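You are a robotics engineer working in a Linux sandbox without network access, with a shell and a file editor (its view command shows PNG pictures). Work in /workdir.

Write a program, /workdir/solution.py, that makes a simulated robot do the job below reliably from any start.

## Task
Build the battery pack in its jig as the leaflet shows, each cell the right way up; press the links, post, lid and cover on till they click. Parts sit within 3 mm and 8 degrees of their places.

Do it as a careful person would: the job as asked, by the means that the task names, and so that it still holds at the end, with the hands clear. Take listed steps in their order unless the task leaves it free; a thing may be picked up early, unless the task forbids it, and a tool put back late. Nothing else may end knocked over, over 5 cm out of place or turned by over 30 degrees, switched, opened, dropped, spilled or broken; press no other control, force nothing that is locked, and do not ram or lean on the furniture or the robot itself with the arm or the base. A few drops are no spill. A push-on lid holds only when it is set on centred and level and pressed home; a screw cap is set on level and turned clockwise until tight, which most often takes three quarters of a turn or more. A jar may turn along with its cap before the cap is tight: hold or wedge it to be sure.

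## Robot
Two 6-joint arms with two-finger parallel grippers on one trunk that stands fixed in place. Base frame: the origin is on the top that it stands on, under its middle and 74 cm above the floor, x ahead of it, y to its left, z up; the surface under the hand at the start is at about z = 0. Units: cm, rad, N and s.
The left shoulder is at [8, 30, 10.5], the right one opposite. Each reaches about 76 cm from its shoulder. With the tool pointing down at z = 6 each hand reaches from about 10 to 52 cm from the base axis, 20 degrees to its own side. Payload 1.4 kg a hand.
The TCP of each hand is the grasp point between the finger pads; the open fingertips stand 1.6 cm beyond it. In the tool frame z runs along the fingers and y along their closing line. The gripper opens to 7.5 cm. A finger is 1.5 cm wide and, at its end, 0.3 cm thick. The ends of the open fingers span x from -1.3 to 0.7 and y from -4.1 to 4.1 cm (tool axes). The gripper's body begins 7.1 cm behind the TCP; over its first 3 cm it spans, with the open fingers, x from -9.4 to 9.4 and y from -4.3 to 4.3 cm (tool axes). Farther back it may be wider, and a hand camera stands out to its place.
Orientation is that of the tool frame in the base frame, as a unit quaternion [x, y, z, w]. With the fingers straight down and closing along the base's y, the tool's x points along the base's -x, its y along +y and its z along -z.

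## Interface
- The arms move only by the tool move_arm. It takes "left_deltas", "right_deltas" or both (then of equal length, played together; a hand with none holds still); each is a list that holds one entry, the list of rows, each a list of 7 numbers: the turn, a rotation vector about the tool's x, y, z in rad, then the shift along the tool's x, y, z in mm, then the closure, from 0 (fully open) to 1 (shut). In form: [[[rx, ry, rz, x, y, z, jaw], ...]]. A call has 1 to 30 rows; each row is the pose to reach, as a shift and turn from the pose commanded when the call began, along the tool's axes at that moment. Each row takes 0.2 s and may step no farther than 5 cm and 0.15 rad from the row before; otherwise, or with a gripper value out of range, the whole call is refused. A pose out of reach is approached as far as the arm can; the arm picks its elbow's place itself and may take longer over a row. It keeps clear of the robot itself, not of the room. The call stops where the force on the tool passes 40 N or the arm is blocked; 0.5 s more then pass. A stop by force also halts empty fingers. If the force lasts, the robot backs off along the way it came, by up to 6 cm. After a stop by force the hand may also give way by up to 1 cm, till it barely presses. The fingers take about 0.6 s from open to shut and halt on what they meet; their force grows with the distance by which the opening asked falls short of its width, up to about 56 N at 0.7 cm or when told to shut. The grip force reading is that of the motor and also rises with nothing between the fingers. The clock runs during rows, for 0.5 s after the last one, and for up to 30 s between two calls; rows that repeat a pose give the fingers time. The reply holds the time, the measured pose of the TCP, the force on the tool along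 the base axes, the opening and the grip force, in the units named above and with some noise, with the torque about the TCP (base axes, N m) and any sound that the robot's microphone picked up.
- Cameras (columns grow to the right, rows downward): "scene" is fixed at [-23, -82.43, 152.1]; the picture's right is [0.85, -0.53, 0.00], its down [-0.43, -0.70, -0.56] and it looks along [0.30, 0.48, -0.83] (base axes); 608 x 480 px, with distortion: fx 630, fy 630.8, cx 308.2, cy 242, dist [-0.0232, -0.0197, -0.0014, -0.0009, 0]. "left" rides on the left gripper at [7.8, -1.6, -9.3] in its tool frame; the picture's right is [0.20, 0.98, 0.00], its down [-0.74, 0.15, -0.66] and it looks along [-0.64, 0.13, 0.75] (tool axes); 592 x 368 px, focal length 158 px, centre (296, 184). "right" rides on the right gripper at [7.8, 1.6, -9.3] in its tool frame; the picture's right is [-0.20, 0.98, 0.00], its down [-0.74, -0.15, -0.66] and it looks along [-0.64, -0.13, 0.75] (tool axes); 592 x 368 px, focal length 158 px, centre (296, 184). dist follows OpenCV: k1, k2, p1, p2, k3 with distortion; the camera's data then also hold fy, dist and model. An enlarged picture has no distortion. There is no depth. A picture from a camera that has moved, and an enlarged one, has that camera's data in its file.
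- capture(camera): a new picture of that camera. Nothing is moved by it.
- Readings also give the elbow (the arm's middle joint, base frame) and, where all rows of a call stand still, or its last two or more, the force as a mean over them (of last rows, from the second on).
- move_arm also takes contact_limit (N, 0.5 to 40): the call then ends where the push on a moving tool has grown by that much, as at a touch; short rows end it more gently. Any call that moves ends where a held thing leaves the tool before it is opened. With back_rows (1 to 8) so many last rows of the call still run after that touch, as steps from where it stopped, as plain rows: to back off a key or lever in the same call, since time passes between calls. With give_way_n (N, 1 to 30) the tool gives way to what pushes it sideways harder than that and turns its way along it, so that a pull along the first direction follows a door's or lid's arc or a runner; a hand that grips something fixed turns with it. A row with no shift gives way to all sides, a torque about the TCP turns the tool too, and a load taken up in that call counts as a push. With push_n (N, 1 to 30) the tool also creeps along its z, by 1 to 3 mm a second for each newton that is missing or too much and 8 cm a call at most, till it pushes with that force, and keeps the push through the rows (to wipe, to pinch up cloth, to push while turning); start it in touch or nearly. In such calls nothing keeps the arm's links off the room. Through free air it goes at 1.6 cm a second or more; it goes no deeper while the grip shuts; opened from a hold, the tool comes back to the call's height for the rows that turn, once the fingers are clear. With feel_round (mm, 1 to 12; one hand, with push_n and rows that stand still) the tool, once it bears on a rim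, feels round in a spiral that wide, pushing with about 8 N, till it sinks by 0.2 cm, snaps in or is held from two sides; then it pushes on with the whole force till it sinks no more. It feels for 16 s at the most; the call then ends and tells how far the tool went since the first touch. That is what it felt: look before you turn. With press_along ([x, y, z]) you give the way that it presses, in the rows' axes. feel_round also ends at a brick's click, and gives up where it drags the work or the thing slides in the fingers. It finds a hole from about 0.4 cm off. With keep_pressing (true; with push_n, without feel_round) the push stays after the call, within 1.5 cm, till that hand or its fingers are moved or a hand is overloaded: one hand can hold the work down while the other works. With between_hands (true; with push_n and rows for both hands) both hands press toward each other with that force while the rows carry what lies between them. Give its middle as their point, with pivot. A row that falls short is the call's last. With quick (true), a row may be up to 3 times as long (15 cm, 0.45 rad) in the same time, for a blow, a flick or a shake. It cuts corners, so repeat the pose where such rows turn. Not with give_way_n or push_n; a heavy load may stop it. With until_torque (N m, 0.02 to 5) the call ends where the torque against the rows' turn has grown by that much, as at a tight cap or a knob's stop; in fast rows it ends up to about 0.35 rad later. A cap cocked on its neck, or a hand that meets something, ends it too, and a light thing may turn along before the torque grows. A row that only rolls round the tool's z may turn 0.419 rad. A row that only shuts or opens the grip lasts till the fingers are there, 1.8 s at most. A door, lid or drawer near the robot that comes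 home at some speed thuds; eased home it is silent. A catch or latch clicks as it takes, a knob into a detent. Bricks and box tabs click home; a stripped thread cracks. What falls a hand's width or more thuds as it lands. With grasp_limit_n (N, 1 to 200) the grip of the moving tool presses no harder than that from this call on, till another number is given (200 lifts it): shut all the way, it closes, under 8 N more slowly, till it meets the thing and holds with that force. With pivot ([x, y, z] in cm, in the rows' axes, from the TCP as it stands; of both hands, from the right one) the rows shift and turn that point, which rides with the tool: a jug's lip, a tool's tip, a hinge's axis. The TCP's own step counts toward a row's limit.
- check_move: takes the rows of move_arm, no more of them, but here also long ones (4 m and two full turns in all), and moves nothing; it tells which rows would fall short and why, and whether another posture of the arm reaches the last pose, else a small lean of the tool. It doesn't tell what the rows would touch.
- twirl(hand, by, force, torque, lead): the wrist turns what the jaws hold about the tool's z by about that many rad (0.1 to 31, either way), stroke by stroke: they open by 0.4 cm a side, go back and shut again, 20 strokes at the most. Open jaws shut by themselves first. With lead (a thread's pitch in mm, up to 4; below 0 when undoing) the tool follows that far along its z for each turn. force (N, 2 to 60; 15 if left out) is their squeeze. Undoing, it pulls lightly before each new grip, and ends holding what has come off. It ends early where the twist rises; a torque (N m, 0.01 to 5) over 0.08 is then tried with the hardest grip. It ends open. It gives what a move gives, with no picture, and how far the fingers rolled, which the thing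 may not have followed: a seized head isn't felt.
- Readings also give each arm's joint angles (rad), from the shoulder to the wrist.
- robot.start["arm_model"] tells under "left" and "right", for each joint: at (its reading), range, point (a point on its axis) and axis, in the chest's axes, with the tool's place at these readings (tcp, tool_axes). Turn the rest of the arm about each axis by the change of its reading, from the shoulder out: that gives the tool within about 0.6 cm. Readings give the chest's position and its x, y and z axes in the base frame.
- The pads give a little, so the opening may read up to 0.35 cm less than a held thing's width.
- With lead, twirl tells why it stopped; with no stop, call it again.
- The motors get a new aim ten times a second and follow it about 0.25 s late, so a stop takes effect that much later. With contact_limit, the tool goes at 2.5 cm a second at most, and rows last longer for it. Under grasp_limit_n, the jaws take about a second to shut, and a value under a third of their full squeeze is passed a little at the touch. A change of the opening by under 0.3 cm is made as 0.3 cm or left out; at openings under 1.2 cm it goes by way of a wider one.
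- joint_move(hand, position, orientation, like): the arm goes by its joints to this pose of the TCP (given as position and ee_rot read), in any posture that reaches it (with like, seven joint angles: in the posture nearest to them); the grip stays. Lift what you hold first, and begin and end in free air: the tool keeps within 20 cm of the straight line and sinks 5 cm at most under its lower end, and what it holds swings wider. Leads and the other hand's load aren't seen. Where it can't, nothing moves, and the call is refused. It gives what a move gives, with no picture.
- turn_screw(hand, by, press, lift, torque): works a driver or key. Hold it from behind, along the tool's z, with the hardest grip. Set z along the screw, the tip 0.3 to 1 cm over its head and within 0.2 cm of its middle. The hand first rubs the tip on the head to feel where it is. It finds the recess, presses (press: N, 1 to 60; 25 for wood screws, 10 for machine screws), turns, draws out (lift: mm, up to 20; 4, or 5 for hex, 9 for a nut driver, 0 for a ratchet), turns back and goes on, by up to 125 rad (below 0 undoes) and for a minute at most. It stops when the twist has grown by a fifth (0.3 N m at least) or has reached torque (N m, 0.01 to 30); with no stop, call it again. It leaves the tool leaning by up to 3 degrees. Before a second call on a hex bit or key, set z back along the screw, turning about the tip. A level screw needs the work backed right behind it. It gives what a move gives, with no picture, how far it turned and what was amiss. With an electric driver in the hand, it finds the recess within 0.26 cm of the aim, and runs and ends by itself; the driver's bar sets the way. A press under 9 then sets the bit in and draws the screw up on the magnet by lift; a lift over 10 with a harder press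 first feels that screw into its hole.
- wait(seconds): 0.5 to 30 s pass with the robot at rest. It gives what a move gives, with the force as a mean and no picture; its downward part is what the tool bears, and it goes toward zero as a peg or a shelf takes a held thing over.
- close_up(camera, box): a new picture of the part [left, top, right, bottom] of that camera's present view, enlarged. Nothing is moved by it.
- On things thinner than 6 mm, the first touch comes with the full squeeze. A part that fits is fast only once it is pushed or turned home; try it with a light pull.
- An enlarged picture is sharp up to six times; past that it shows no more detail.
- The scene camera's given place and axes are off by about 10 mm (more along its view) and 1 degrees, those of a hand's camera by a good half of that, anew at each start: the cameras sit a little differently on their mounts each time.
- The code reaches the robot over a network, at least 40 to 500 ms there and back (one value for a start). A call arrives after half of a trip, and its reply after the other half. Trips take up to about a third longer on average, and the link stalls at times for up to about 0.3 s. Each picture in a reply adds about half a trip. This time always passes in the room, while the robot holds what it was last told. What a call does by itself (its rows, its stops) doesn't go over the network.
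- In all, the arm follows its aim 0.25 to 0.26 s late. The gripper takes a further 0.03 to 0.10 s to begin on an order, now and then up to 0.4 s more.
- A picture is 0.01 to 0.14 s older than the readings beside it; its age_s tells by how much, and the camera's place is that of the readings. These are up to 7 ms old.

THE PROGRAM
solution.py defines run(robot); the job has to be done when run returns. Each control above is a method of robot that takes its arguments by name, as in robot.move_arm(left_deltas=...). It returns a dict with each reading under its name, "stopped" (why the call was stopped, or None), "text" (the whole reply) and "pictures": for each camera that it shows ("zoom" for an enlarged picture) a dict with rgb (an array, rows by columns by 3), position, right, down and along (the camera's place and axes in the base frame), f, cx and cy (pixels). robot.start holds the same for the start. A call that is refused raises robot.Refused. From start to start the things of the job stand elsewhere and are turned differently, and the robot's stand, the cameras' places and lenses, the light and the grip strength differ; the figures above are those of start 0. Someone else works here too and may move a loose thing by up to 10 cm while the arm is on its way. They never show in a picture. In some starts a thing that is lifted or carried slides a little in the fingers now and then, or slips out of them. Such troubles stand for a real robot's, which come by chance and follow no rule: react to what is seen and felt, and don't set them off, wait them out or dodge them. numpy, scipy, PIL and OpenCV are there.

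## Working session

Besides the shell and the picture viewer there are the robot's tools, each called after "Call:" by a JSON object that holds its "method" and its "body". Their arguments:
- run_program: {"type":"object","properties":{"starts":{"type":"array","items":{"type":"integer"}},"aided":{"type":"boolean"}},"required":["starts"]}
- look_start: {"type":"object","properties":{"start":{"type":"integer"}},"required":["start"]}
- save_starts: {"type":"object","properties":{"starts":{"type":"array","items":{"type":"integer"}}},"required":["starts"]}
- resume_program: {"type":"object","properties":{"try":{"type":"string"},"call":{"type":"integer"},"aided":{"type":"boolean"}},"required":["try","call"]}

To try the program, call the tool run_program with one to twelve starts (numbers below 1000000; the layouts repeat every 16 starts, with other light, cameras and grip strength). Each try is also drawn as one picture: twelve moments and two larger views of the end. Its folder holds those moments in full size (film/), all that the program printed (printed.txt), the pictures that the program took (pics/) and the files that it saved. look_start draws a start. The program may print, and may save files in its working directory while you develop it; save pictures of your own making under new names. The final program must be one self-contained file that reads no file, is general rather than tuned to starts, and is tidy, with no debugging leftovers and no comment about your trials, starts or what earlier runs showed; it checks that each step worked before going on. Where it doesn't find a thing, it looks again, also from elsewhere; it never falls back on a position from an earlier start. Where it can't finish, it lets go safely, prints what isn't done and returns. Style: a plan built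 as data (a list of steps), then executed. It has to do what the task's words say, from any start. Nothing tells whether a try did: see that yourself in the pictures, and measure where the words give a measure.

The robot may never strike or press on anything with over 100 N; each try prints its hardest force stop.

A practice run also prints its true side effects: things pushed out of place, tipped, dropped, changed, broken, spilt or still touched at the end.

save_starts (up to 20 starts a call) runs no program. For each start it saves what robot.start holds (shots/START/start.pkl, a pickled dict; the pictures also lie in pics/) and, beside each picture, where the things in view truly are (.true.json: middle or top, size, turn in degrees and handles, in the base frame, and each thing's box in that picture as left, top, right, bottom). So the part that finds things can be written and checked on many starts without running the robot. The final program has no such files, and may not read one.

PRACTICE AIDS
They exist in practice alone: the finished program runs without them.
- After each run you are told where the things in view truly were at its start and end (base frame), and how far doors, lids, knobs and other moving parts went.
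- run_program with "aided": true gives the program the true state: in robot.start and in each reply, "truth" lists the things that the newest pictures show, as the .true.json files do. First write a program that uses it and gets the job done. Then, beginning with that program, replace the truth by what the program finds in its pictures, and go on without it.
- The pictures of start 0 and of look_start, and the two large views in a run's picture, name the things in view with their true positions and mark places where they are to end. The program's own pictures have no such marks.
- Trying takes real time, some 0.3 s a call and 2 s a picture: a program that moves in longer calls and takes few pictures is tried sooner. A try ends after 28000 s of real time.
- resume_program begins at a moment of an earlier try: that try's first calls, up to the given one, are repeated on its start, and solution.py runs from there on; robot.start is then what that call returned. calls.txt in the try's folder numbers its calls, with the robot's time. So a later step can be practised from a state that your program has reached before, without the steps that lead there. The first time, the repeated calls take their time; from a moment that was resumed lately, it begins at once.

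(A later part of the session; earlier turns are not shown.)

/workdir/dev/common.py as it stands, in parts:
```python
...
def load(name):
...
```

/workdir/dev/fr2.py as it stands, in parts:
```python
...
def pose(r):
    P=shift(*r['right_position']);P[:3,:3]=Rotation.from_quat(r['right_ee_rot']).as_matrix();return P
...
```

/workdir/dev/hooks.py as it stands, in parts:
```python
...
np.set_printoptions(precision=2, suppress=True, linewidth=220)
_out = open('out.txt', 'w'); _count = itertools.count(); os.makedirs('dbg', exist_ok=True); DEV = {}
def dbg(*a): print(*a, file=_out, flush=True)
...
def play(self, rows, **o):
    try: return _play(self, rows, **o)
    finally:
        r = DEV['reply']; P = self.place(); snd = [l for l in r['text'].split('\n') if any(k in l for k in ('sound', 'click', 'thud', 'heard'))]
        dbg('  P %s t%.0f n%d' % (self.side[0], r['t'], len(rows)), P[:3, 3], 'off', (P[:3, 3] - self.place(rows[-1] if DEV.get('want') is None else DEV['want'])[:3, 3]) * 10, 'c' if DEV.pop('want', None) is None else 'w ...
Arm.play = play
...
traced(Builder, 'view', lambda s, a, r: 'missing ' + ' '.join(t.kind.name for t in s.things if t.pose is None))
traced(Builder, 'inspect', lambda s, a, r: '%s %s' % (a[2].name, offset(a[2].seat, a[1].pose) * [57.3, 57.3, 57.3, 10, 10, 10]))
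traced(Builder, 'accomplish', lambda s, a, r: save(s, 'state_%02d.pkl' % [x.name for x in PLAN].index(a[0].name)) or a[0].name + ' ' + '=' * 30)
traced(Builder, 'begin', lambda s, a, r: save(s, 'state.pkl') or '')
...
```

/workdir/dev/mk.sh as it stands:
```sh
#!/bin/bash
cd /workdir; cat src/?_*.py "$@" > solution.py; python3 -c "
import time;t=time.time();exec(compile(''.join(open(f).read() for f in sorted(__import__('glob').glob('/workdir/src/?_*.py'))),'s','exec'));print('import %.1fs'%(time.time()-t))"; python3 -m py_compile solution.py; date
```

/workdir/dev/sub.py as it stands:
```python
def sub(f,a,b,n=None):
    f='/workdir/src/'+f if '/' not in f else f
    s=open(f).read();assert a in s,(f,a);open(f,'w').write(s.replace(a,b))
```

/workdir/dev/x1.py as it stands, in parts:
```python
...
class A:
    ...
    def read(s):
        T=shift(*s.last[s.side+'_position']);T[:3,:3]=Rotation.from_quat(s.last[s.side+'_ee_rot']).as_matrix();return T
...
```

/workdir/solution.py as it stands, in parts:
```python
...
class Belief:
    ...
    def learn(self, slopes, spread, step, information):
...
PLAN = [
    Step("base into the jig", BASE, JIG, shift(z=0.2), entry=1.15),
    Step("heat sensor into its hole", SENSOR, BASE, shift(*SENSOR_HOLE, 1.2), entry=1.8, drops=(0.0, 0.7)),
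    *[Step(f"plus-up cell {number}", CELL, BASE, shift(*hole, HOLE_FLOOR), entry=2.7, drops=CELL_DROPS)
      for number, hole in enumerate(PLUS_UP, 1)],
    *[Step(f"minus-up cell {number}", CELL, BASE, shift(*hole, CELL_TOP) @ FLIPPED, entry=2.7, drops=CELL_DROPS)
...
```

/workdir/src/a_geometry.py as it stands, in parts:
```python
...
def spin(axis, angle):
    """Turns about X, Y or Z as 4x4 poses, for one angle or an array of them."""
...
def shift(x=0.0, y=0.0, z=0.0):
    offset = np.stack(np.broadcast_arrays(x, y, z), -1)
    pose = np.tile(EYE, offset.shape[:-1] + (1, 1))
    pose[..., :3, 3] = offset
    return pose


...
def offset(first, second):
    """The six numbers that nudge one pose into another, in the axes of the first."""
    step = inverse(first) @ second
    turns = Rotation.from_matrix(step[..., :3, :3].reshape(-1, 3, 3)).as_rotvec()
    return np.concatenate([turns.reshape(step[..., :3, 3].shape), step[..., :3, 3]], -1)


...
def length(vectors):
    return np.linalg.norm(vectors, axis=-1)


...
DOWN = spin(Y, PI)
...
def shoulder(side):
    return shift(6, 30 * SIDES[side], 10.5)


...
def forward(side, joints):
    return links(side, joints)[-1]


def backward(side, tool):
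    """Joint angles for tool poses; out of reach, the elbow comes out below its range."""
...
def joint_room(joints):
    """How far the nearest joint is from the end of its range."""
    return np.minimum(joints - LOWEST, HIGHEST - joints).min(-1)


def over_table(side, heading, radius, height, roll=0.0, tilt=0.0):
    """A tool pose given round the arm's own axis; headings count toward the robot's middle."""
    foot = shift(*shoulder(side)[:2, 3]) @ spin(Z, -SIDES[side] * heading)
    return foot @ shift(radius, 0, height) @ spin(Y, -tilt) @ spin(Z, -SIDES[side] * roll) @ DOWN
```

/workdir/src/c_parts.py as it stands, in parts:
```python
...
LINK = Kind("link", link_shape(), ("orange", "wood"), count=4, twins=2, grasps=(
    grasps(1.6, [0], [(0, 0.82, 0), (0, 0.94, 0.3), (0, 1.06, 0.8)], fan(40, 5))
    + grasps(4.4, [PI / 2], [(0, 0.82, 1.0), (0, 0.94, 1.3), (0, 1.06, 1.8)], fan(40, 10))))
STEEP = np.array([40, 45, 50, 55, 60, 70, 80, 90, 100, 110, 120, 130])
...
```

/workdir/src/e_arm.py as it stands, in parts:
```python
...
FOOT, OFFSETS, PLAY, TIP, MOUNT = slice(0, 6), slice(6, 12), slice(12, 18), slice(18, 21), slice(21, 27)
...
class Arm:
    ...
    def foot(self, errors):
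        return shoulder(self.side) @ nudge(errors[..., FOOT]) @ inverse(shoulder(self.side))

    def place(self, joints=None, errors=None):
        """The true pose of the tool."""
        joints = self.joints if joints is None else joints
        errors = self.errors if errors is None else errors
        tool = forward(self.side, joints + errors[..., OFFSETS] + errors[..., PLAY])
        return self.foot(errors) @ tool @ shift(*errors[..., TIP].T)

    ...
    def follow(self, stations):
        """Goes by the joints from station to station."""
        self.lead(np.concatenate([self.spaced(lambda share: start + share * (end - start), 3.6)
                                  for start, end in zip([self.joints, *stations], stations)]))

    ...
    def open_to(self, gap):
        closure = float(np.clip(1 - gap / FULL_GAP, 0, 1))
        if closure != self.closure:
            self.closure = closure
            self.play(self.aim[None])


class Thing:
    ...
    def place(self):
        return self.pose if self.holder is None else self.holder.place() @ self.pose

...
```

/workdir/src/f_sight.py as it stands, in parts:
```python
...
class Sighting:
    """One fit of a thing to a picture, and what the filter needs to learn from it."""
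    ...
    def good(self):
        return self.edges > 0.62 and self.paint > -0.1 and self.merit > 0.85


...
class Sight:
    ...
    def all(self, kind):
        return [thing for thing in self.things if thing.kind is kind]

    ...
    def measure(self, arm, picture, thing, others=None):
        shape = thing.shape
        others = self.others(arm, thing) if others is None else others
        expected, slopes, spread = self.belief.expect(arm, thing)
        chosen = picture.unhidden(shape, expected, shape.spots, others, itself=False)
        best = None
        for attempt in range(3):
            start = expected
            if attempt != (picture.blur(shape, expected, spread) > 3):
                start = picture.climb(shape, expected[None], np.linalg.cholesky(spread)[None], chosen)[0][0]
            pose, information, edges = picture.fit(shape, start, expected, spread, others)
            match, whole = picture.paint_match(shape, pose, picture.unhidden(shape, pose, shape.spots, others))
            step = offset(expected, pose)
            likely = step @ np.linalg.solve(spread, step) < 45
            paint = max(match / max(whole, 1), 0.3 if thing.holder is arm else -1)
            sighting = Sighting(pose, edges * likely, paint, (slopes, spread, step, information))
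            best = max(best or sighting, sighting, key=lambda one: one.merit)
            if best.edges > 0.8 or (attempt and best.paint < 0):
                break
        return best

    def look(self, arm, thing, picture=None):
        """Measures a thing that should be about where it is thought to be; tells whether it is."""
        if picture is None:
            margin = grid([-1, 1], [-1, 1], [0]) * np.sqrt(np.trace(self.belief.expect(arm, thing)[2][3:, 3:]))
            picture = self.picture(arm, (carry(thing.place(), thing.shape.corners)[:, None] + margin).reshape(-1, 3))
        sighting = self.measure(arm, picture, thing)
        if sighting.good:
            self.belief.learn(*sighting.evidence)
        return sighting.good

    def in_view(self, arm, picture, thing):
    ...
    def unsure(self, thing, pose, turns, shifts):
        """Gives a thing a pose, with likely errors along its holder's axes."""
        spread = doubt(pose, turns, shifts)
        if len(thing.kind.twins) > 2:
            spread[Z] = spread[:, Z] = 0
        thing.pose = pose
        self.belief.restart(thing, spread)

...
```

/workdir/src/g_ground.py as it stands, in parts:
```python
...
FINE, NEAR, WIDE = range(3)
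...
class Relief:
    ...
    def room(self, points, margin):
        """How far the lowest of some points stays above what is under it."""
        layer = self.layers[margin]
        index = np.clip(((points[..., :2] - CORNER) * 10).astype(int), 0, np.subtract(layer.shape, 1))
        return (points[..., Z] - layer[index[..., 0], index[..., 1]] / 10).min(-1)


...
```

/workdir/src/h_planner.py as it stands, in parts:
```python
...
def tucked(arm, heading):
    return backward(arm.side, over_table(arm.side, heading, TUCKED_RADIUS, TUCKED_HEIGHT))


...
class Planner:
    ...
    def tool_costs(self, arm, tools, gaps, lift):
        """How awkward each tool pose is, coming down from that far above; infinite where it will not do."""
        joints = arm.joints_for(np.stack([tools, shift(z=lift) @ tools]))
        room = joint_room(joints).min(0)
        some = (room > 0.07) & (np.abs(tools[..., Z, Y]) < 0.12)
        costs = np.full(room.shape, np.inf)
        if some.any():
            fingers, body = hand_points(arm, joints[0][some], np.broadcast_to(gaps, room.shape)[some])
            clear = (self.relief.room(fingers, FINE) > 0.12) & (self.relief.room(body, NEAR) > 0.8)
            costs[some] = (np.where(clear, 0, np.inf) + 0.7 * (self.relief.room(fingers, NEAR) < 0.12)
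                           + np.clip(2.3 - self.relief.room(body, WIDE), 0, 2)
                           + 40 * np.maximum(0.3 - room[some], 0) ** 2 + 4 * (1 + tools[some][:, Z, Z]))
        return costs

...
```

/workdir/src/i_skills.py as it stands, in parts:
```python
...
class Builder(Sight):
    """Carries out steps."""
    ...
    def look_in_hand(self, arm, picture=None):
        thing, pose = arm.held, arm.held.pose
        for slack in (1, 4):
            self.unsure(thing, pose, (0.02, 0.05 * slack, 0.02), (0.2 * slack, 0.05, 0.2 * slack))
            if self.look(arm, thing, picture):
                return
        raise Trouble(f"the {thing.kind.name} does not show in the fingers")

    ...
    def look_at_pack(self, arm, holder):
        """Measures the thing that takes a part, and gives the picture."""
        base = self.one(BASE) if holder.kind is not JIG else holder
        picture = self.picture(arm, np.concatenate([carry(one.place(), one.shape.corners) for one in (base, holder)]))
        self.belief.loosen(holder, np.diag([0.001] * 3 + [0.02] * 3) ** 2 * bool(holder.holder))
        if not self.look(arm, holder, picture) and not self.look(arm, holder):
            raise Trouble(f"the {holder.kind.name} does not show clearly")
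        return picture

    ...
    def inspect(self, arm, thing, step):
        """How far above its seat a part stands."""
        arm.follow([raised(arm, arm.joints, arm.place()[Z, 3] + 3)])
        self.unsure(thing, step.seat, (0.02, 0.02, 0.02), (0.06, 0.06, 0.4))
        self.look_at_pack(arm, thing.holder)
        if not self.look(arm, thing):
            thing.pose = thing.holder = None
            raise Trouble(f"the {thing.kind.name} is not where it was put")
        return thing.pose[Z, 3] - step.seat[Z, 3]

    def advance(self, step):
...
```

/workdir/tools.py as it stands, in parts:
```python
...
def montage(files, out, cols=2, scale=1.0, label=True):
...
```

View /workdir/runs/020_start32/film.png

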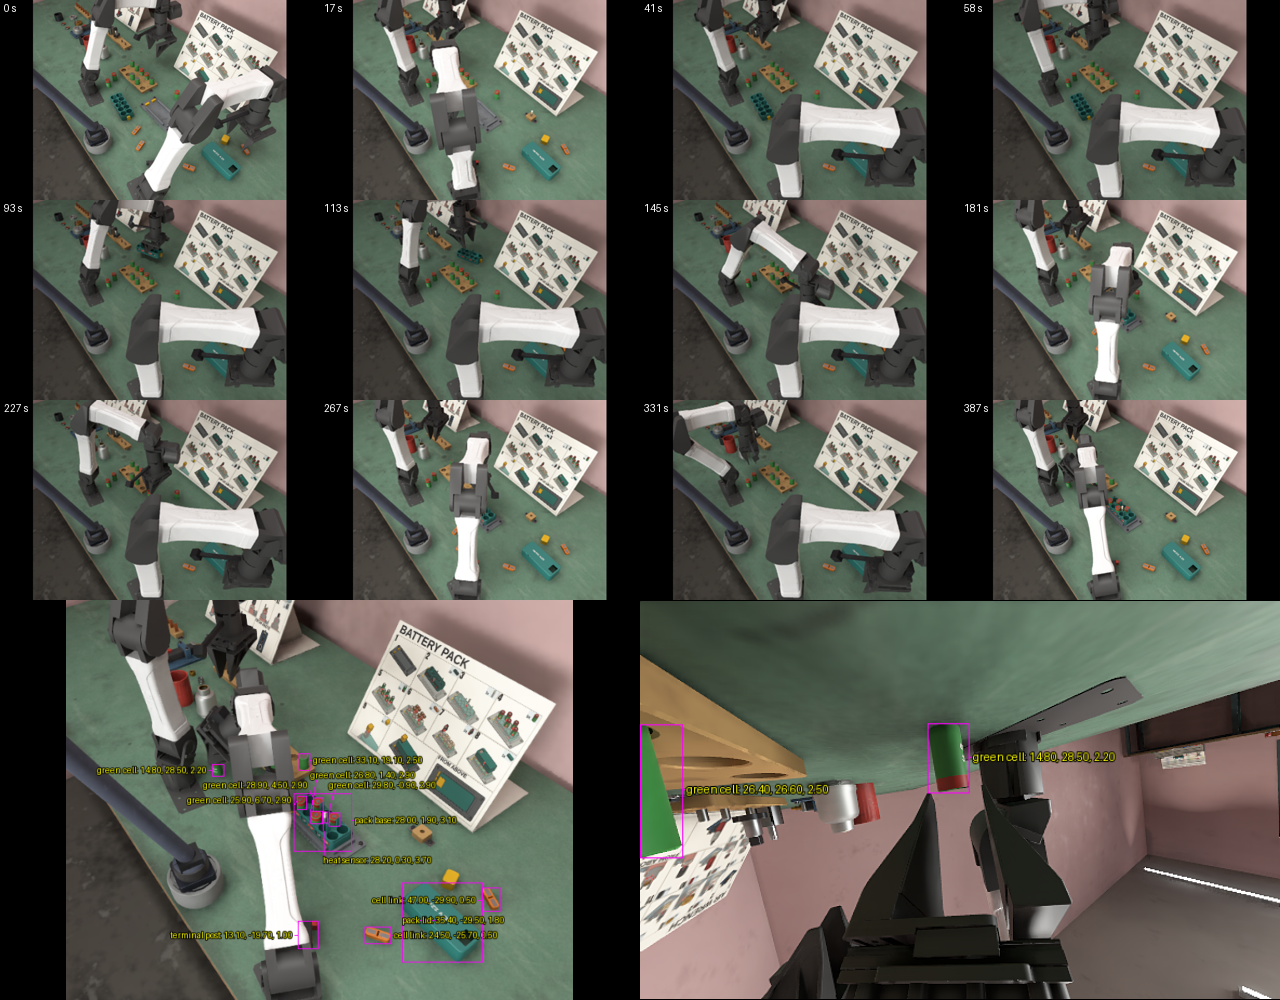

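```bash
cd /workdir && cat > dev/rs.py <<'EOF'
"""rs.py RUN INDEX : builds solution.py that resumes after PLAN[INDEX] (-1: after the survey) and prints the call to resume from"""
import sys,re,os,base64,zlib
run,idx=sys.argv[1],int(sys.argv[2])
data=open(run+('/state_%02d.pkl'%idx if idx>=0 else '/state.pkl'),'rb').read()
names=['base into','heat sensor']+['plus-up cell %d'%i for i in range(1,6)]+['minus-up cell %d'%i for i in range(1,6)]+['link %d'%i for i in range(1,5)]+['terminal','lid','contact']
t=None
for l in open(run+'/out.txt'):
    m=re.match(r'  P . t([\d.]+)',l)
    if m: t=float(m.group(1))
    if l.startswith('ACCOMPLISH '+names[idx] if idx>=0 else 'BEGIN'): break
calls=[l.split() for l in open(run+'/calls.txt') if 'move_arm' in l]
c=min(calls,key=lambda c:abs(float(c[1])-t))
open('/workdir/tmp/resume.py','w').write('''
import base64, zlib
def _begin(w):
    st = pickle.loads(zlib.decompress(base64.b64decode(%r)))
    for a, d in zip(w.arms, st['arms']): d.pop('robot'); a.__dict__.update(d)
    w.belief.spread = st['spread']; w.ground.heights = st['heights']
    for t, (p, h) in zip(w.things, st['things']):
        t.pose = p; t.holder = None if h is None else (w.arms if h[0] == 'arm' else w.things)[h[1]]
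    dbg('BEGIN')
Builder.begin = _begin
PLAN[:] = PLAN[%d:]
'''%(base64.b64encode(zlib.compress(data)),idx+1))
os.system('/workdir/dev/mk.sh dev/hooks.py tmp/resume.py '+' '.join(sys.argv[3:]));print('call',c,t)
EOF
cat > /tmp/p.py <<'EOF'
exec(open('/workdir/dev/sub.py').read())
sub('/workdir/dev/hooks.py',"[x.name for x in PLAN].index","[x.name for x in FULL].index")
sub('/workdir/dev/hooks.py',"DEV = {}","DEV = {}; FULL = list(PLAN)")
sub('/workdir/dev/hooks.py',"t%.0f n%d","t%.1f n%d")
sub('f_sight.py','''            paint = max(match / max(whole, 1), 0.3 if thing.holder is arm else -1)
            sighting = Sighting(pose, edges * likely, paint, (slopes, spread, step, information))
''','''            sighting = Sighting(pose, edges * likely, match / max(whole, 1), (slopes, spread, step, information))
''')
sub('f_sight.py','''    def look(self, arm, thing, picture=None):
        """Measures a thing that should be about where it is thought to be; tells whether it is."""
''','''    def look(self, arm, thing, picture=None, sure=False):
        """Measures a thing that should be about where it is thought to be; tells whether it is.
        Of a thing that is sure to be there, some edges will do."""
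''')
sub('f_sight.py','''        if sighting.good:
            self.belief.learn(*sighting.evidence)
        return sighting.good
''','''        seen = sighting.good or (sure and sighting.edges > 0.52)
        if seen:
            self.belief.learn(*sighting.evidence)
        return seen
''')
sub('i_skills.py','if self.look(arm, thing, picture):\n                return\n','if self.look(arm, thing, picture, sure=slack > 1):\n                return\n')
sub('i_skills.py','if not self.look(arm, holder, picture) and not self.look(arm, holder):','if not self.look(arm, holder, picture, sure=True) and not self.look(arm, holder, sure=True):')
EOF
python3 /tmp/p.py && python3 dev/rs.py runs/020_start34 10
```

```text
import 1.1s
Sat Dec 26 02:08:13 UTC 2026
call ['441', '626.7', 's', 'move_arm'] 627.0
```

```bash
cd /workdir && cat > /tmp/p.py <<'EOF'
exec(open('/workdir/dev/sub.py').read())
sub('f_sight.py','picture=None, sure=False):','picture=None, edges=1.0):')
sub('f_sight.py','Of a thing that is sure to be there, some edges will do.','Of a thing that is sure to be there, that share of its edges will do, whatever its paint.')
sub('f_sight.py','(sure and sighting.edges > 0.52)','sighting.edges > edges')
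sub('i_skills.py','sure=slack > 1','edges=0.66')
sub('i_skills.py','sure=True','edges=0.52')
EOF
python3 /tmp/p.py && python3 dev/rs.py runs/020_start34 10
```

```text
import 0.8s
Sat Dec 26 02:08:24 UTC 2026
call ['441', '626.7', 's', 'move_arm'] 627.0
```

Call:
{"method": "resume_program", "body": {"try": "runs/020_start34", "call": 441, "aided": true}}

```text
start 34: the program ran to its end; ended at 685 s after 37 calls; force stops 0; side effects: bp link0 is still touched; picture: runs/021_start34/film.png
truly, at the start (base frame, cm): pack base middle [40.1, -3.2, 2.7], turned -109.0 degrees; green cell middle [16.1, 23.6, 2.2], turned -152.0 degrees; green cell middle [26.4, 16.6, 2.5], turned -81.0 degrees; green cell middle [25.8, 20.7, 2.5], turned -81.0 degrees; green cell middle [27.1, 12.4, 2.5], turned -81.0 degrees; green cell middle [27.7, 8.3, 2.5], turned -81.0 degrees; green cell middle [30.5, 25.7, 2.5], turned -81.0 degrees; green cell middle [40.2, 21.9, 2.2], turned -95.0 degrees; green cell middle [31.1, 21.6, 2.5], turned -81.0 degrees; green cell middle [37.9, 16.3, 2.2], turned 62.0 degrees; green cell middle [33.1, 9.1, 2.5], turned -81.0 degrees; heat sensor middle [45.2, -20.9, 2.4], turned -81.0 degrees; cell link middle [39.5, -29.9, 0.5], turned -97.0 degrees; cell link middle [47.7, -40.1, 0.5], turned 142.0 degrees; cell link middle [14.3, -34.9, 0.5], turned -54.0 degrees; cell link middle [29.1, -33.0, 0.5], turned 7.0 degrees
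truly, at the end (base frame, cm): pack base middle [28.0, -8.1, 3.1], turned -81.0 degrees; green cell middle [26.7, -8.6, 2.9], turned -116.0 degrees; green cell middle [26.4, -6.0, 2.9], turned 162.0 degrees; green cell middle [28.9, -5.6, 2.9], turned 134.0 degrees; green cell middle [28.5, -3.0, 2.9], turned -135.0 degrees; green cell middle [25.9, -3.3, 2.9], turned -133.0 degrees; green cell middle [27.2, -11.3, 2.9], turned -101.0 degrees; green cell middle [27.5, -14.0, 2.9], turned -69.0 degrees; green cell middle [30.2, -13.6, 2.9], turned -71.0 degrees; green cell middle [29.8, -10.9, 2.9], turned 110.0 degrees; green cell middle [29.3, -8.3, 2.9], turned -71.0 degrees; heat sensor middle [28.2, -9.8, 3.7], turned -75.0 degrees; cell link middle [39.6, -29.8, 3.7], turned -97.0 degrees; cell link middle [47.7, -40.1, 0.5], turned 142.0 degrees; cell link middle [14.3, -34.9, 0.5], turned -54.0 degrees; cell link middle [29.1, -33.0, 0.5], turned 7.0 degrees
Stopped: no arm can bring the link to its place. Not done: link 1, link 2, link 3, link 4, terminal post, lid, contact cover.
```

```bash
cd /workdir; tail -16 runs/021_start34/out.txt | cut -c1-170; python3 -c "
import tools,cv2,glob
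ims=[cv2.imread(f) for f in sorted(glob.glob('runs/021_start34/dbg/*'))[-2:]]
tools.montage(ims,'tmp/a.png',2)"
```

```text
  M 6 l cell e0.70 p0.88 OK (31.60 -16.03 5.07 y95.5 t179.4) step [-0.09 -0.51  0.    1.28 -0.67 -2.21]
INSPECT minus-up cell 5 [-0.07 -0.47  0.    0.79 -0.57 -1.51] cpu 1.0/6
ACCOMPLISH minus-up cell 5 ============================== cpu 4.2/6
NEXT_MOVE right link (40.18 -33.01 0.01 y79.5 t0.2) w1.6 tool [ 40.16 -33.09   1.95] tilt 5  drop 0.00 final False cpu 0.1/6
  P l t670.5 n38 [29.32 39.29 16.36] off [ 0.89  0.54 -0.76] c F [ 0. -0.  1.] g2.80 
  P r t677.3 n30 [ 40.29 -33.05   8.78] off [ 1.27  0.38 -1.71] w F [-1. -1.  1.] g2.80 
  P r t678.1 n1 [ 40.37 -33.03   8.77] off [-1.3  -1.68  2.07] c F [0. 0. 1.] g3.10 
VIEW missing  cpu 0.8/7
  M 7 r link e1.00 p0.82 OK (40.13 -32.95 0.03 y79.7 t0.2) step [-0.06  0.03  0.23  0.5   0.6   0.2 ]
  P r t680.6 n2 [ 39.94 -33.04   4.76] off [-1.63 -0.1  -1.87] w F [ 1. -0.  2.] g3.10 
  P r t682.5 n4 [ 40.12 -33.02   1.87] off [ 0.18  0.13 -0.8 ] w F [1. 0. 1.] g3.10 
  P r t683.5 n1 [ 40.11 -33.01   1.82] off [ 2.66 -1.43  4.98] c F [-1.  0.  0.] g1.52 
  P r t685.1 n5 [ 40.13 -33.09   5.  ] off [ 0.17 -0.88  1.83] w F [ 0.  1. -1.] g1.52 
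  M 8 r link e0.89 p0.73 OK (40.13 -33.10 3.23 y79.1 t0.6) step [-0.27  0.44 -0.3  -0.71  0.06  0.31]
TROUBLE in next_move no arm can bring the link to its place
TROUBLE in accomplish no arm can bring the link to its place
```

```bash
cd /workdir && cat > /tmp/p.py <<'EOF'
exec(open('/workdir/dev/sub.py').read())
sub('h_planner.py','''            clear = (self.relief.room(fingers, FINE) > 0.12) & (self.relief.room(body, NEAR) > 0.8)
            costs[some] = (np.where(clear, 0, np.inf) + 0.7 * (self.relief.room(fingers, NEAR) < 0.12)
''','''            under = self.relief.room(fingers, FINE)
            costs[some] = (np.where((under > -0.1) & (self.relief.room(body, NEAR) > 0.8), 0, np.inf)
                           + 30 * np.maximum(0.17 - under, 0) + 0.7 * (self.relief.room(fingers, NEAR) < 0.12)
''')
sub('c_parts.py','[(0, 0.82, 0), (0, 0.94, 0.3), (0, 1.06, 0.8)]','[(0, 1.0, 0), (0, 1.12, 0.8)]')
sub('c_parts.py','[(0, 0.82, 1.0), (0, 0.94, 1.3), (0, 1.06, 1.8)]','[(0, 1.0, 1.0), (0, 1.12, 1.8)]')
sub('i_skills.py','''        return thing.pose[Z, 3] - step.seat[Z, 3]
''','''        seen = offset(step.seat, thing.pose)
        self.unsure(thing, step.seat, (0.005,) * 3, (0.03,) * 3)
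        return seen
''')
sub('/workdir/dev/hooks.py','offset(a[2].seat, a[1].pose) * [','r * [')
EOF
python3 /tmp/p.py && cat > tmp/fix.py <<'EOF'
_b2 = Builder.begin
def _b3(w):
    _b2(w)
    for t in w.things:
        if isinstance(t.holder, Thing): t.pose = min((s.seat for s in FULL if s.kind is t.kind), key=lambda s: length((s - t.pose)[:3, 3]))
Builder.begin = _b3
EOF
python3 dev/rs.py runs/020_start34 10 tmp/fix.py
```

```text
import 0.6s
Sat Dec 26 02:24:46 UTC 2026
call ['441', '626.7', 's', 'move_arm'] 627.0
```

Call:
{"method": "resume_program", "body": {"try": "runs/020_start34", "call": 441, "aided": true}}

```text
start 34: the program ran to its end; ended at 809 s after 133 calls; force stops 0; side effects: none; picture: runs/022_start34/film.png
truly, at the start (base frame, cm): pack base middle [40.1, -3.2, 2.7], turned -109.0 degrees; green cell middle [16.1, 23.6, 2.2], turned -152.0 degrees; green cell middle [26.4, 16.6, 2.5], turned -81.0 degrees; green cell middle [25.8, 20.7, 2.5], turned -81.0 degrees; green cell middle [27.1, 12.4, 2.5], turned -81.0 degrees; green cell middle [27.7, 8.3, 2.5], turned -81.0 degrees; green cell middle [30.5, 25.7, 2.5], turned -81.0 degrees; green cell middle [40.2, 21.9, 2.2], turned -95.0 degrees; green cell middle [31.1, 21.6, 2.5], turned -81.0 degrees; green cell middle [37.9, 16.3, 2.2], turned 62.0 degrees; green cell middle [33.1, 9.1, 2.5], turned -81.0 degrees; heat sensor middle [45.2, -20.9, 2.4], turned -81.0 degrees; cell link middle [39.5, -29.9, 0.5], turned -97.0 degrees; cell link middle [47.7, -40.1, 0.5], turned 142.0 degrees; cell link middle [14.3, -34.9, 0.5], turned -54.0 degrees; cell link middle [29.1, -33.0, 0.5], turned 7.0 degrees
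truly, at the end (base frame, cm): pack base middle [28.1, -8.1, 3.1], turned -81.0 degrees; green cell middle [26.8, -8.6, 2.9], turned -116.0 degrees; green cell middle [26.4, -5.9, 2.9], turned 163.0 degrees; green cell middle [29.0, -5.5, 2.9], turned 134.0 degrees; green cell middle [28.5, -2.9, 2.9], turned -134.0 degrees; green cell middle [26.0, -3.3, 2.9], turned -132.0 degrees; green cell middle [27.3, -11.3, 2.9], turned -100.0 degrees; green cell middle [27.6, -14.0, 2.9], turned -69.0 degrees; green cell middle [30.3, -13.5, 2.9], turned -71.0 degrees; green cell middle [29.8, -10.9, 2.9], turned 110.0 degrees; green cell middle [29.4, -8.2, 2.9], turned -71.0 degrees; heat sensor middle [28.3, -9.7, 3.7], turned -75.0 degrees; cell link middle [29.2, -6.9, 5.5], turned -81.0 degrees; cell link middle [30.0, -12.2, 5.5], turned -81.0 degrees; cell link middle [14.3, -34.9, 0.5], turned -54.0 degrees; cell link middle [26.6, -7.3, 5.5], turned 99.0 degrees
Stopped: the way is blocked. Not done: link 4, terminal post, lid, contact cover.
```

```bash
cd /workdir; sed -n '/^ACCOMPLISH minus-up cell 5/,$p' runs/022_start34/out.txt | cut -c1-210 | sed -n '12,44p'; grep -E 'INSPECT|click' runs/022_start34/out.txt | cut -c1-200
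```

```text
  P r t689.2 n1 [ 40.11 -32.95   2.03] off [0.07 0.39 0.18] w F [ 1.  0. -1.] g3.10 
  P r t690.2 n1 [ 40.18 -32.94   2.14] off [-1.44 -0.45 -2.33] c F [ 1. -0.  0.] g1.50 
  P r t691.8 n5 [ 40.31 -32.95   5.43] off [ 1.3  -0.11  2.91] w F [ 4. -0. -0.] g1.50 
  M 8 r link e0.90 p0.75 OK (40.32 -33.01 3.36 y79.8 t1.0) step [ 0.11  0.41 -0.18 -0.85  0.1   0.47]
NEXT_MOVE right link (40.33 -33.01 3.35 y79.8 t1.0) w1.6 tool [31.04 -9.38  6.88] tilt 5 (31.04 -9.42 4.80 y-84.3 t0.2) drop 0.00 final True cpu 0.0/8
  P r t696.1 n15 [31.06 -9.32  8.68] off [0.18 0.64 0.98] w F [1. 1. 2.] g1.50 
  M 9 r base e0.73 p0.32 OK (29.87 -10.90 0.21 y-84.5 t0.1) step [ 0.03 -0.05 -0.18  0.13  0.01  0.09]
  M 10 r link e0.89 p0.53 OK (31.05 -9.36 6.62 y95.6 t0.3) step [-0.06  0.12  0.04 -0.17  0.04  0.18]
  P r t698.3 n1 [31.   -9.35  8.08] off [-0.47  0.2   0.02] w F [3. 2. 2.] g1.50 
  P r t699.7 n4 [31.08 -9.42  7.45] off [ 0.34 -0.5   1.69] w F [-1.  0.  1.] g1.50 
  P r t700.5 n1 [31.06 -9.39  7.12] off [ 0.16 -0.2   0.54] w F [-0. -0.  2.] g1.50 
  P r t701.4 n1 [31.09 -9.42  7.11] off [ 0.46 -0.51  7.35] c F [1. 1. 5.] g1.50 
  P r t702.4 n2 [31.07 -9.43  7.07] off [ 0.28 -0.59 11.95] c F [2. 2. 9.] g1.50 
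  P r t703.4 n2 [31.08 -9.43  7.03] off [ 0.37 -0.59 16.63] c F [ 2.  2. 11.] g1.50 
  P r t704.4 n2 [31.08 -9.44  7.  ] off [ 0.38 -0.69 21.32] c F [ 0.  2. 13.] g1.50 
  P r t705.5 n2 [31.   -9.41  6.93] off [-0.42 -0.42 25.64] c F [ 0.  3. 15.] g1.52  heard: snap
  P r t706.5 n2 [30.98 -9.39  6.92] off [-0.63 -0.19 30.45] c F [ 0.  1. 18.] g1.52 
  P r t707.5 n2 [31.03 -9.44  6.9 ] off [-0.13 -0.73 35.34] c F [ 0.  1. 20.] g1.52 
  P r t708.5 n2 [31.05 -9.47  6.9 ] off [ 0.08 -1.05 40.24] c F [-1.  0. 22.] g1.52 
  P r t709.6 n2 [31.05 -9.46  6.87] off [ 0.07 -0.94 45.03] c F [-2.  0. 25.] g1.52 
  P r t710.6 n2 [31.   -9.5   6.77] off [-0.44 -1.31 49.02] c F [-4. -1. 26.] g1.52 
  P r t712.8 n8 [31.07 -9.52  6.94] off [ 0.7  -0.24  1.69] c F [0. 0. 2.] g1.52 
  P r t713.8 n1 [31.08 -9.53  6.93] off [ 0.8  -0.25  1.59] c F [0. 2. 1.] g2.23 
  P r t715.4 n5 [31.11 -9.59 10.04] off [ 0.34 -0.67  1.09] w F [-0.  0. -2.] g2.23 
  P r t716.3 n1 [31.09 -9.73 13.28] off [-0.27 -1.33  2.39] w F [-1.  0. -1.] g2.23 
  M 11 r base e0.76 p0.30 OK (29.96 -10.98 0.21 y-84.6 t0.1) step [ 0.04 -0.17 -0.22  1.01  0.83  0.01]
  M 12 r link e0.98 p0.79 OK (31.05 -9.44 4.95 y-84.3 t0.2) step [ 0.07 -0.25  0.09  0.08 -0.    1.47]
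INSPECT link 1 [ 0.06 -0.23  0.08  0.04  0.    1.39] cpu 1.1/11
ACCOMPLISH link 1 ============================== cpu 4.6/11
NEXT_MOVE right link (29.44 -35.49 0.00 y-176.4 t0.1) w1.6 tool [ 29.35 -35.49   2.  ] tilt 5  drop 0.00 final False cpu 0.0/11
  P r t723.5 n24 [ 29.44 -35.49   9.03] off [ 0.84 -0.04  0.29] w F [-1.  0.  0.] g2.23 
  P r t724.5 n1 [ 29.44 -35.5    9.04] off [ 1.37  1.13 -1.17] c F [ 1.  0. -0.] g3.12 
  M 13 r sensor stand e0.93 p0.69 OK (46.38 -24.45 -0.04 y95.8 t0.2) step [ 0.02  0.07 -0.08 -0.78 -0.06 -0.22]
INSPECT minus-up cell 5 [ 0.41  0.65  0.    0.42 -0.02 -0.47] cpu 1.3/6
INSPECT link 1 [ 0.06 -0.23  0.08  0.04  0.    1.39] cpu 1.1/11
INSPECT link 2 [-0.17 -0.27 -0.45  0.12  0.07  0.38] cpu 0.6/16
INSPECT link 3 [-0.11 -0.2  -0.11  0.04  0.09  1.39] cpu 0.9/19
```

```bash
cd /workdir && ls shots | tr '\n' ' '; ls shots/0 shots/0/pics; python3 - <<'EOF'
import json,glob,numpy as np
for L in range(16):
    seen={}
    for s in (L,L+16):
        for f in glob.glob(f'shots/{s}/pics/*.true.json'):
            d=json.load(open(f)); d=d if isinstance(d,list) else d.get('things',d)
            for t in d:
                m=t.get('middle') or t.get('top')
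                seen[(t['name'],round(m[0]),round(m[1]))]=(t,m)
    out=[]
    for (n,_,_),(t,m) in seen.items():
        r=[np.hypot(m[0]-6,m[1]-y) for y in (30,-30)]
        if any(k in n for k in('green cell','cell link','terminal post','pack','contact cover','heat')) and (min(r)<15.5 or min(r)>49): out.append('%s(%.1f,%.1f)r%.1f/%.0f y%s'%(n.split()[-1],m[0],m[1],min(r),max(r),t.get('turn', t.get('turn_deg'))))
    print(L,len(seen),'; '.join(sorted(set(out))))
print(t)
EOF
```

```text
0 1 10 11 12 13 14 15 16 17 18 19 2 20 21 22 23 24 25 26 27 28 29 3 30 31 4 5 6 7 8 9 shots/0:
pics
start.pkl

shots/0/pics:
000_left.json
000_left.png
000_left.true.json
000_right.json
000_right.png
000_right.true.json
000_scene.json
000_scene.png
000_scene.true.jsonTraceback (most recent call last):
  File "<stdin>", line 9, in <module>
TypeError: 'NoneType' object is not subscriptable
```

```bash
cd /workdir && head -c 700 shots/0/pics/000_scene.true.json; python3 - <<'EOF'
import json,glob,numpy as np
d=json.load(open('shots/0/pics/000_scene.true.json'));print([t['name'] for t in d])
EOF
```

```text
{"time_s": 0.0, "things": [{"name": "pack base", "centre": [14.8, 12.1, 2.7], "size": [14.7, 5.6, 5.4], "yaw": 91.0, "tilt": 0, "foot_top_z": [0.0, 5.4], "box": [233, 223, 272, 268]}, {"name": "green cell", "centre": [14.8, 28.5, 2.2], "size": [2.2, 2.2, 4.3], "yaw": -84.0, "tilt": 0, "foot_top_z": [0.0, 4.3], "box": [222, 199, 231, 214]}, {"name": "green cell", "centre": [26.4, 26.6, 2.5], "size": [2.2, 2.2, 4.3], "yaw": -81.0, "tilt": 180, "foot_top_z": [0.3, 4.6], "box": [259, 187, 267, 199]}, {"name": "green cell", "centre": [19.0, 31.4, 2.2], "size": [2.2, 2.2, 4.3], "yaw": 161.0, "tilt": 0, "foot_top_z": [0.0, 4.3], "box": [230, 187, 238, 201]}, {"name": "green cell", "centre":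 [27.1, Traceback (most recent call last):
  File "<stdin>", line 2, in <module>
TypeError: string indices must be integers, not 'str'
```

```bash
cd /workdir && python3 - <<'EOF'
import json,glob,numpy as np
for L in range(16):
    seen={}
    for s in (L,L+16):
        for f in glob.glob(f'shots/{s}/pics/*.true.json'):
            for t in json.load(open(f))['things']:
                m=t.get('centre')
                if m: seen[(t['name'],round(m[0]),round(m[1]))]=(t,m)
    out=[];n0=0
    for (n,_,_),(t,m) in seen.items():
        r=[np.hypot(m[0]-6,m[1]-y) for y in (30,-30)]
        if n in('green cell','cell link','terminal post','pack base','pack lid','contact cover','heat sensor'):
            n0+=1
            if (min(r)<15.5 or min(r)>47): out.append('%s(%.1f,%.1f)r%.1f/%.0f y%.0f'%(n.split()[-1],m[0],m[1],min(r),max(r),t.get('yaw')))
    print(L,n0,'; '.join(sorted(set(out))))
EOF
```

```text
0 16 cell(14.8,28.5)r8.9/59 y-84; cell(19.0,31.4)r13.1/63 y161
1 17 cell(14.3,26.4)r9.0/57 y175; link(45.6,0.7)r49.3/50 y-116; post(7.0,-15.8)r14.2/46 y11
2 17 cell(16.1,23.6)r12.0/55 y-152; link(14.3,-34.9)r9.6/65 y-54
3 18 cell(14.1,24.3)r9.9/55 y128; link(15.4,-20.6)r13.3/51 y-172; link(54.2,-26.6)r48.3/74 y98
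4 16 cell(10.1,19.3)r11.5/49 y153; link(16.2,-22.1)r12.9/53 y-153
5 16 cell(17.6,25.7)r12.4/57 y-93; cell(52.1,13.8)r48.9/64 y10; link(14.9,-21.9)r12.0/53 y69
6 17 cell(14.5,42.6)r15.2/73 y145; link(9.8,-15.3)r15.2/45 y-139
7 16 cell(13.4,30.1)r7.4/61 y162; cell(6.7,17.6)r12.4/48 y137
8 16 link(47.6,-73.1)r59.9/111 y-154
9 17 link(38.5,-70.9)r52.2/106 y15
10 16 link(21.0,-28.1)r15.1/60 y-179
11 17 cell(14.7,19.7)r13.5/50 y176; cell(17.0,31.4)r11.1/62 y-108
12 16 cell(48.0,-5.7)r48.5/55 y-124; link(59.2,-56.7)r59.5/102 y131
13 16 link(42.3,-66.6)r51.5/103 y95; link(48.8,-61.9)r53.4/101 y-57
14 16 cell(15.1,21.6)r12.4/52 y-57
15 16 
```

```bash
cd /workdir && cat > /tmp/q.py <<'EOF'
exec(open('/workdir/dev/common.py').read())
for f in ('runs/020_start34/state_10.pkl','runs/020_start32/state_05.pkl'):
    w=load(f)
    for a in w.arms:
        print(a.side,(a.foot(a.errors)@shoulder(a.side))[:3,3],np.degrees(a.errors[:3]),np.degrees(a.errors[OFFSETS]),a.errors[TIP],np.degrees(a.errors[21:24]),a.errors[24:])
    for t in w.things:
        if t.loose or not t.kind.grasps:
            p=t.place()[:3,3];print(t.kind.name,p,[round(float(length(p[:2]-(a.foot(a.errors)@shoulder(a.side))[:2,3])),1) for a in w.arms],end='; ')
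    print()
EOF
python3 /tmp/q.py
```

```text
left [10.263 28.947 10.302] [ 0.126 -1.099 -1.094] [-2.25   0.559  0.512  0.195  0.142  0.294] [-0.049  0.004  0.019] [ 0.507 -0.285 -0.333] [-0.013  0.38   0.824]
right [  5.237 -31.324  10.572] [-0.546 -0.05  -0.898] [-2.903 -0.036 -0.321 -2.93   2.257  1.945] [ 0.001 -0.002 -0.022] [-0.155  0.143  0.036] [-0.204 -0.194  0.07 ]
jig [ 29.855 -10.89   -0.015] [44.4, 32.0]; rack [32.325 14.508 -0.08 ] [26.4, 53.2]; lid [ 39.408 -44.974  -0.009] [79.5, 36.8]; sensor stand [ 46.37  -24.371  -0.017] [64.4, 41.7]; cover [ 19.682 -12.678  -0.005] [42.7, 23.6]; link [ 29.436 -35.481   0.002] [67.2, 24.6]; link [ 40.179 -33.009   0.011] [68.8, 35.0]; link [ 47.715 -43.566   0.   ] [81.6, 44.2]; link [ 14.617 -36.494  -0.   ] [65.6, 10.7]; post [ 22.675 -27.796   1.006] [58.1, 17.8]; cell [34.491 18.847  4.592] [26.2, 58.1]; 
left [ 3.921 29.611 10.197] [-0.16  -0.936  0.445] [ 1.019  0.553 -0.121 -1.21   1.372  2.06 ] [-0.021  0.006 -0.012] [-0.227  0.239 -0.46 ] [0.177 0.049 0.69 ]
right [  6.148 -30.48   10.349] [-0.281 -0.747  0.679] [ 1.371  0.539 -0.385 -0.359 -0.7   -1.801] [0.04  0.007 0.006] [ 0.281  0.05  -0.284] [ 0.213 -0.736  0.627]
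jig [27.5    1.877  0.007] [36.4, 38.8]; rack [27.682 27.413 -0.076] [23.9, 61.8]; lid [ 35.678 -28.941   0.   ] [66.6, 29.6]; sensor stand [ 44.999 -10.088  -0.011] [57.1, 43.9]; cover [ 42.939 -22.353  -0.002] [65.0, 37.7]; link [12.998 -9.29  -0.   ] [39.9, 22.3]; link [14.552 -1.847 -0.008] [33.2, 29.8]; link [ 24.717 -25.552   0.005] [59.0, 19.2]; link [ 47.385 -29.067  -0.001] [73.0, 41.3]; post [ 13.495 -19.899   0.001] [50.4, 12.9]; cell [13.493 28.5   -0.007] [9.6, 59.4]; cell [31.781 19.33   4.603] [29.7, 56.0]; cell [25.9   22.916  4.616] [23.0, 56.9]; cell [25.01  26.91   4.625] [21.3, 60.4]; cell [29.753 32.053  4.613] [25.9, 66.8]; cell [28.607 36.183  4.618] [25.5, 70.3]; 
```

```bash
cd /workdir && cat > tmp/x5.py <<'EOF'
def run(robot):
    w = Builder(robot); a = w.arms[0]
    a.follow([tucked(a, 0.0)]); a.open_to(3.7)
    r = DEV['reply']; dbg([k for k in r], r['text'])
    first = {}
    for z, roll, tilt in [(4.6, 0, 0), (4.6, 0, -20), (4.6, 0, -35), (4.6, 45, -20), (4.6, 90, 0), (4.6, -90, 0), (4.6, 112, 0), (2.0, 0, -30), (2.0, 90, 0), (8, 90, 0), (12, 90, 0), (12, 0, 0), (17, 0, 0)]:
        line = ''
        for rad in (18, 16, 14, 13, 12, 11, 10, 9, 8, 7, 6):
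            T = over_table('left', 0, rad, z, math.radians(roll), math.radians(tilt))
            st = offset(forward('left', a.aim), T) * [1, 1, 1, 10, 10, 10]
            t = robot.check_move(left_deltas=[[st.tolist() + [a.closure]]])['text']
            key = ''.join(c for c in t if not c.isdigit() and c not in '.-')
            if key not in first: first[key] = len(first); dbg('TEXT', first[key], rad, t)
            line += ' %d:%d%s' % (rad, first[key], '*' if joint_room(backward('left', T)) < 0 else '')
        dbg('z', z, 'roll', roll, 'tilt', tilt, line)
EOF
dev/mk.sh dev/hooks.py tmp/x5.py
```

```text
import 0.8s
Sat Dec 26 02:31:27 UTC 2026
```

Call:
{"method": "run_program", "body": {"starts": [47], "aided": true}}

```text
start 47: the program ran to its end; ended at 37 s after 145 calls; force stops 0; side effects: none; picture: runs/023_start47/film.png
truly, at the start (base frame, cm): pack base middle [38.7, 3.4, 2.7], turned -55.0 degrees; green cell middle [25.1, 29.9, 2.5], turned -81.0 degrees; green cell middle [26.4, 21.6, 2.5], turned -81.0 degrees; green cell middle [25.8, 25.7, 2.5], turned -81.0 degrees; green cell middle [27.1, 17.4, 2.5], turned -81.0 degrees; green cell middle [21.0, 4.8, 2.2], turned 64.0 degrees; green cell middle [30.5, 30.7, 2.5], turned -81.0 degrees; green cell middle [42.7, 23.8, 2.2], turned -112.0 degrees; green cell middle [31.1, 26.6, 2.5], turned -81.0 degrees; green cell middle [38.6, 18.2, 2.2], turned 156.0 degrees; green cell middle [33.1, 14.1, 2.5], turned -81.0 degrees; heat sensor middle [45.2, -15.9, 2.4], turned -81.0 degrees; cell link middle [17.7, -14.7, 0.5], turned 86.0 degrees; cell link middle [29.7, -40.6, 0.5], turned 41.0 degrees; cell link middle [37.3, -37.1, 0.5], turned 25.0 degrees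; cell link middle [19.3, -8.2, 0.5], turned 172.0 degrees
truly, at the end (base frame, cm): pack base middle [38.7, 3.4, 2.7], turned -55.0 degrees; green cell middle [25.1, 29.9, 2.5], turned -81.0 degrees; green cell middle [26.4, 21.6, 2.5], turned -81.0 degrees; green cell middle [25.8, 25.7, 2.5], turned -81.0 degrees; green cell middle [27.1, 17.4, 2.5], turned -81.0 degrees; green cell middle [21.0, 4.8, 2.2], turned 64.0 degrees; green cell middle [30.5, 30.7, 2.5], turned -81.0 degrees; green cell middle [42.7, 23.8, 2.2], turned -112.0 degrees; green cell middle [31.1, 26.6, 2.5], turned -81.0 degrees; green cell middle [38.6, 18.2, 2.2], turned 156.0 degrees; green cell middle [33.1, 14.1, 2.5], turned -81.0 degrees; heat sensor middle [45.2, -15.9, 2.4], turned -81.0 degrees; cell link middle [17.7, -14.7, 0.5], turned 86.0 degrees; cell link middle [29.7, -40.6, 0.5], turned 41.0 degrees; cell link middle [37.3, -37.1, 0.5], turned 25.0 degrees; cell link middle [19.3, -8.2, 0.5], turned 172.0 degrees
```

```bash
cd /workdir; cat runs/023_start47/out.txt | cut -c1-520
```

```text
  P l t1.9 n6 [27.97 29.88 17.08] off [-0.3 -1.2  0.8] w F [ 2. -0. -0.] g7.50 
  P l t3.0 n1 [27.94 29.9  17.09] off [ 2.57 -2.06 -0.97] c F [ 2. -1.  1.] g3.70 
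['stopped', 'text', 't', 'left_position', 'left_ee_rot', 'left_ft_force', 'left_mean force', 'left_torque', 'left_finger_gap', 'left_grip_force', 'left_joint angles', 'left_elbow', 'right_position', 'right_ee_rot', 'right_ft_force', 'right_mean force', 'right_torque', 'right_finger_gap', 'right_grip_force', 'right_joint angles', 'right_elbow', "left joints allow a turn about the tool's z of", 'chest position', 'chest axes', 'truth', 'pictures'] t: 3.0
left_position: [27.94, 29.9, 17.09]
left_ee_rot: [0.0, 1.0, 0.0, 0.003]
left_ft_force: [2.0, -0.8, 1.4]
left_mean force: [1.89, -0.44, 0.75]
left_torque: [-0.07, -0.02, -0.02]
left_finger_gap: 3.7
left_grip_force: 0.0
left_joint angles: [0.003, -0.024, 0.0, 1.667, 1.494, 1.571, 0.003]
left_elbow: [7.41, 30.0, 36.91]
right_position: [39.81, -29.56, 12.01]
right_ee_rot: [-0.002, 1.0, 0.003, -0.013]
right_ft_force: [0.7, -0.7, -0.6]
right_mean force: [-0.12, -0.04, -0.25]
right_torque: [-0.04, 0.04, -0.01]
right_finger_gap: 7.5
right_grip_force: 0.0
right_joint angles: [0.009, 0.457, 0.0, 1.283, 1.426, 1.564, 0.005]
right_elbow: [19.7, -29.88, 34.19]
left joints allow a turn about the tool's z of: [2.094, -2.094]
chest position: [0.01, -0.0, 10.5]
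chest axes: [[1.0, 0.0, 0.0], [0.0, 1.0, 0.0], [0.0, 0.0, 1.0]]
TEXT 0 18 every row is in reach
TEXT 1 14 left hand would fall short: row 1 (row 1: the arm would meet the robot's body; short by 1.5 cm and 0.0 rad; no clear posture reaches the last pose from here; it does with the tool turned by [-0.192, 0.192, 0.0] rad about the base axes)
z 4.6 roll 0 tilt 0  18:0 16:0 14:1 13:1 12:1 11:1 10:1 9:1 8:1 7:1 6:1
z 4.6 roll 0 tilt -20  18:0 16:0 14:0 13:0 12:0 11:0 10:1 9:1 8:1 7:1 6:1
z 4.6 roll 0 tilt -35  18:0 16:0 14:0 13:0 12:0 11:0 10:0 9:0 8:1 7:1 6:1
TEXT 2 6 left hand would fall short: row 1 (row 1: the arm would meet the robot's body; short by 3.0 cm and 0.122 rad; no clear posture reaches the last pose from here)
z 4.6 roll 45 tilt -20  18:0 16:0 14:0 13:0 12:0 11:0 10:0 9:0 8:0 7:1 6:2
z 4.6 roll 90 tilt 0  18:0 16:0 14:0 13:0 12:0 11:0 10:1 9:1 8:1 7:2 6:2
z 4.6 roll -90 tilt 0  18:0 16:0 14:0 13:0 12:0 11:1 10:1 9:1 8:2 7:2 6:2
z 4.6 roll 112 tilt 0  18:0 16:0 14:0 13:0 12:0 11:1 10:1 9:1 8:2 7:2 6:2
z 2.0 roll 0 tilt -30  18:0 16:0 14:0 13:0 12:0 11:0 10:1 9:1 8:1 7:1 6:1
z 2.0 roll 90 tilt 0  18:0 16:0 14:0 13:0 12:0 11:0 10:1 9:1 8:1 7:2 6:2
z 8 roll 90 tilt 0  18:0 16:0 14:0 13:0 12:0 11:0 10:0 9:1 8:2 7:2 6:2
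TEXT 3 8 left hand would fall short: row 1 (row 1: joint 4 at its end (1 is at the shoulder); short by 1.0 cm and 0.087 rad; no clear posture reaches the last pose from here)
z 12 roll 90 tilt 0  18:0 16:0 14:0 13:0 12:0 11:0 10:0 9:0 8:3* 7:3* 6:3*
z 12 roll 0 tilt 0  18:0 16:0 14:0 13:0 12:0 11:0 10:0 9:0 8:0 7:2 6:2
TEXT 4 14 left hand would fall short: row 1 (row 1: joint 4 at its end (1 is at the shoulder); short by 1.1 cm and 0.0 rad; no clear posture reaches the last pose from here; it does with the tool turned by [0.192, -0.192, 0.0] rad about the base axes)
z 17 roll 0 tilt 0  18:0 16:0 14:4* 13:4* 12:4* 11:4* 10:4* 9:4* 8:4* 7:4* 6:4*
```

```bash
cd /workdir && cat > tmp/x5.py <<'EOF'
def run(robot):
    w = Builder(robot); a = w.arms[0]
    a.follow([tucked(a, 0.0)]); a.open_to(3.7)
    rng = np.random.default_rng(1); out = []
    def ok(T):
        st = offset(forward('left', a.aim), T) * [1, 1, 1, 10, 10, 10]
        t = robot.check_move(left_deltas=[[st.tolist() + [a.closure]]])['text']
        return 'every row' in t or 'another posture' in t, t
    texts = {}
    while len(out) < 70:
        z = rng.choice([1.9, 4.5, 4.5, 7.5]); yaw = rng.uniform(-2, 2); lean = math.radians(rng.uniform(-45, 25))
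        T = lambda r: shift(6 + r, 30, z) @ spin(Z, yaw) @ spin(Y, -lean) @ DOWN
        rs = np.arange(5, 18, .25); good = np.array([joint_room(backward('left', T(r))) > 0.04 for r in rs])
        if not good[-1] or not good[16]: continue
        lo = len(rs) - good[::-1].argmin() if not good.all() else 0
        first, hi = lo, len(rs) - 1
        while lo < hi:
            mid = (lo + hi) // 2; o, t = ok(T(rs[mid])); texts[''.join(c for c in t if not c.isdigit() and c not in '.-')] = 1
            if o: hi = mid
            else: lo = mid + 1
        out.append((z, yaw, lean, rs[lo], lo == first))
    pickle.dump(out, open('probe.pkl', 'wb')); dbg(*texts, sep='\n') if 0 else [dbg(t) for t in texts]
EOF
dev/mk.sh dev/hooks.py tmp/x5.py
```

```text
import 0.8s
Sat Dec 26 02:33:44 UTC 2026
```

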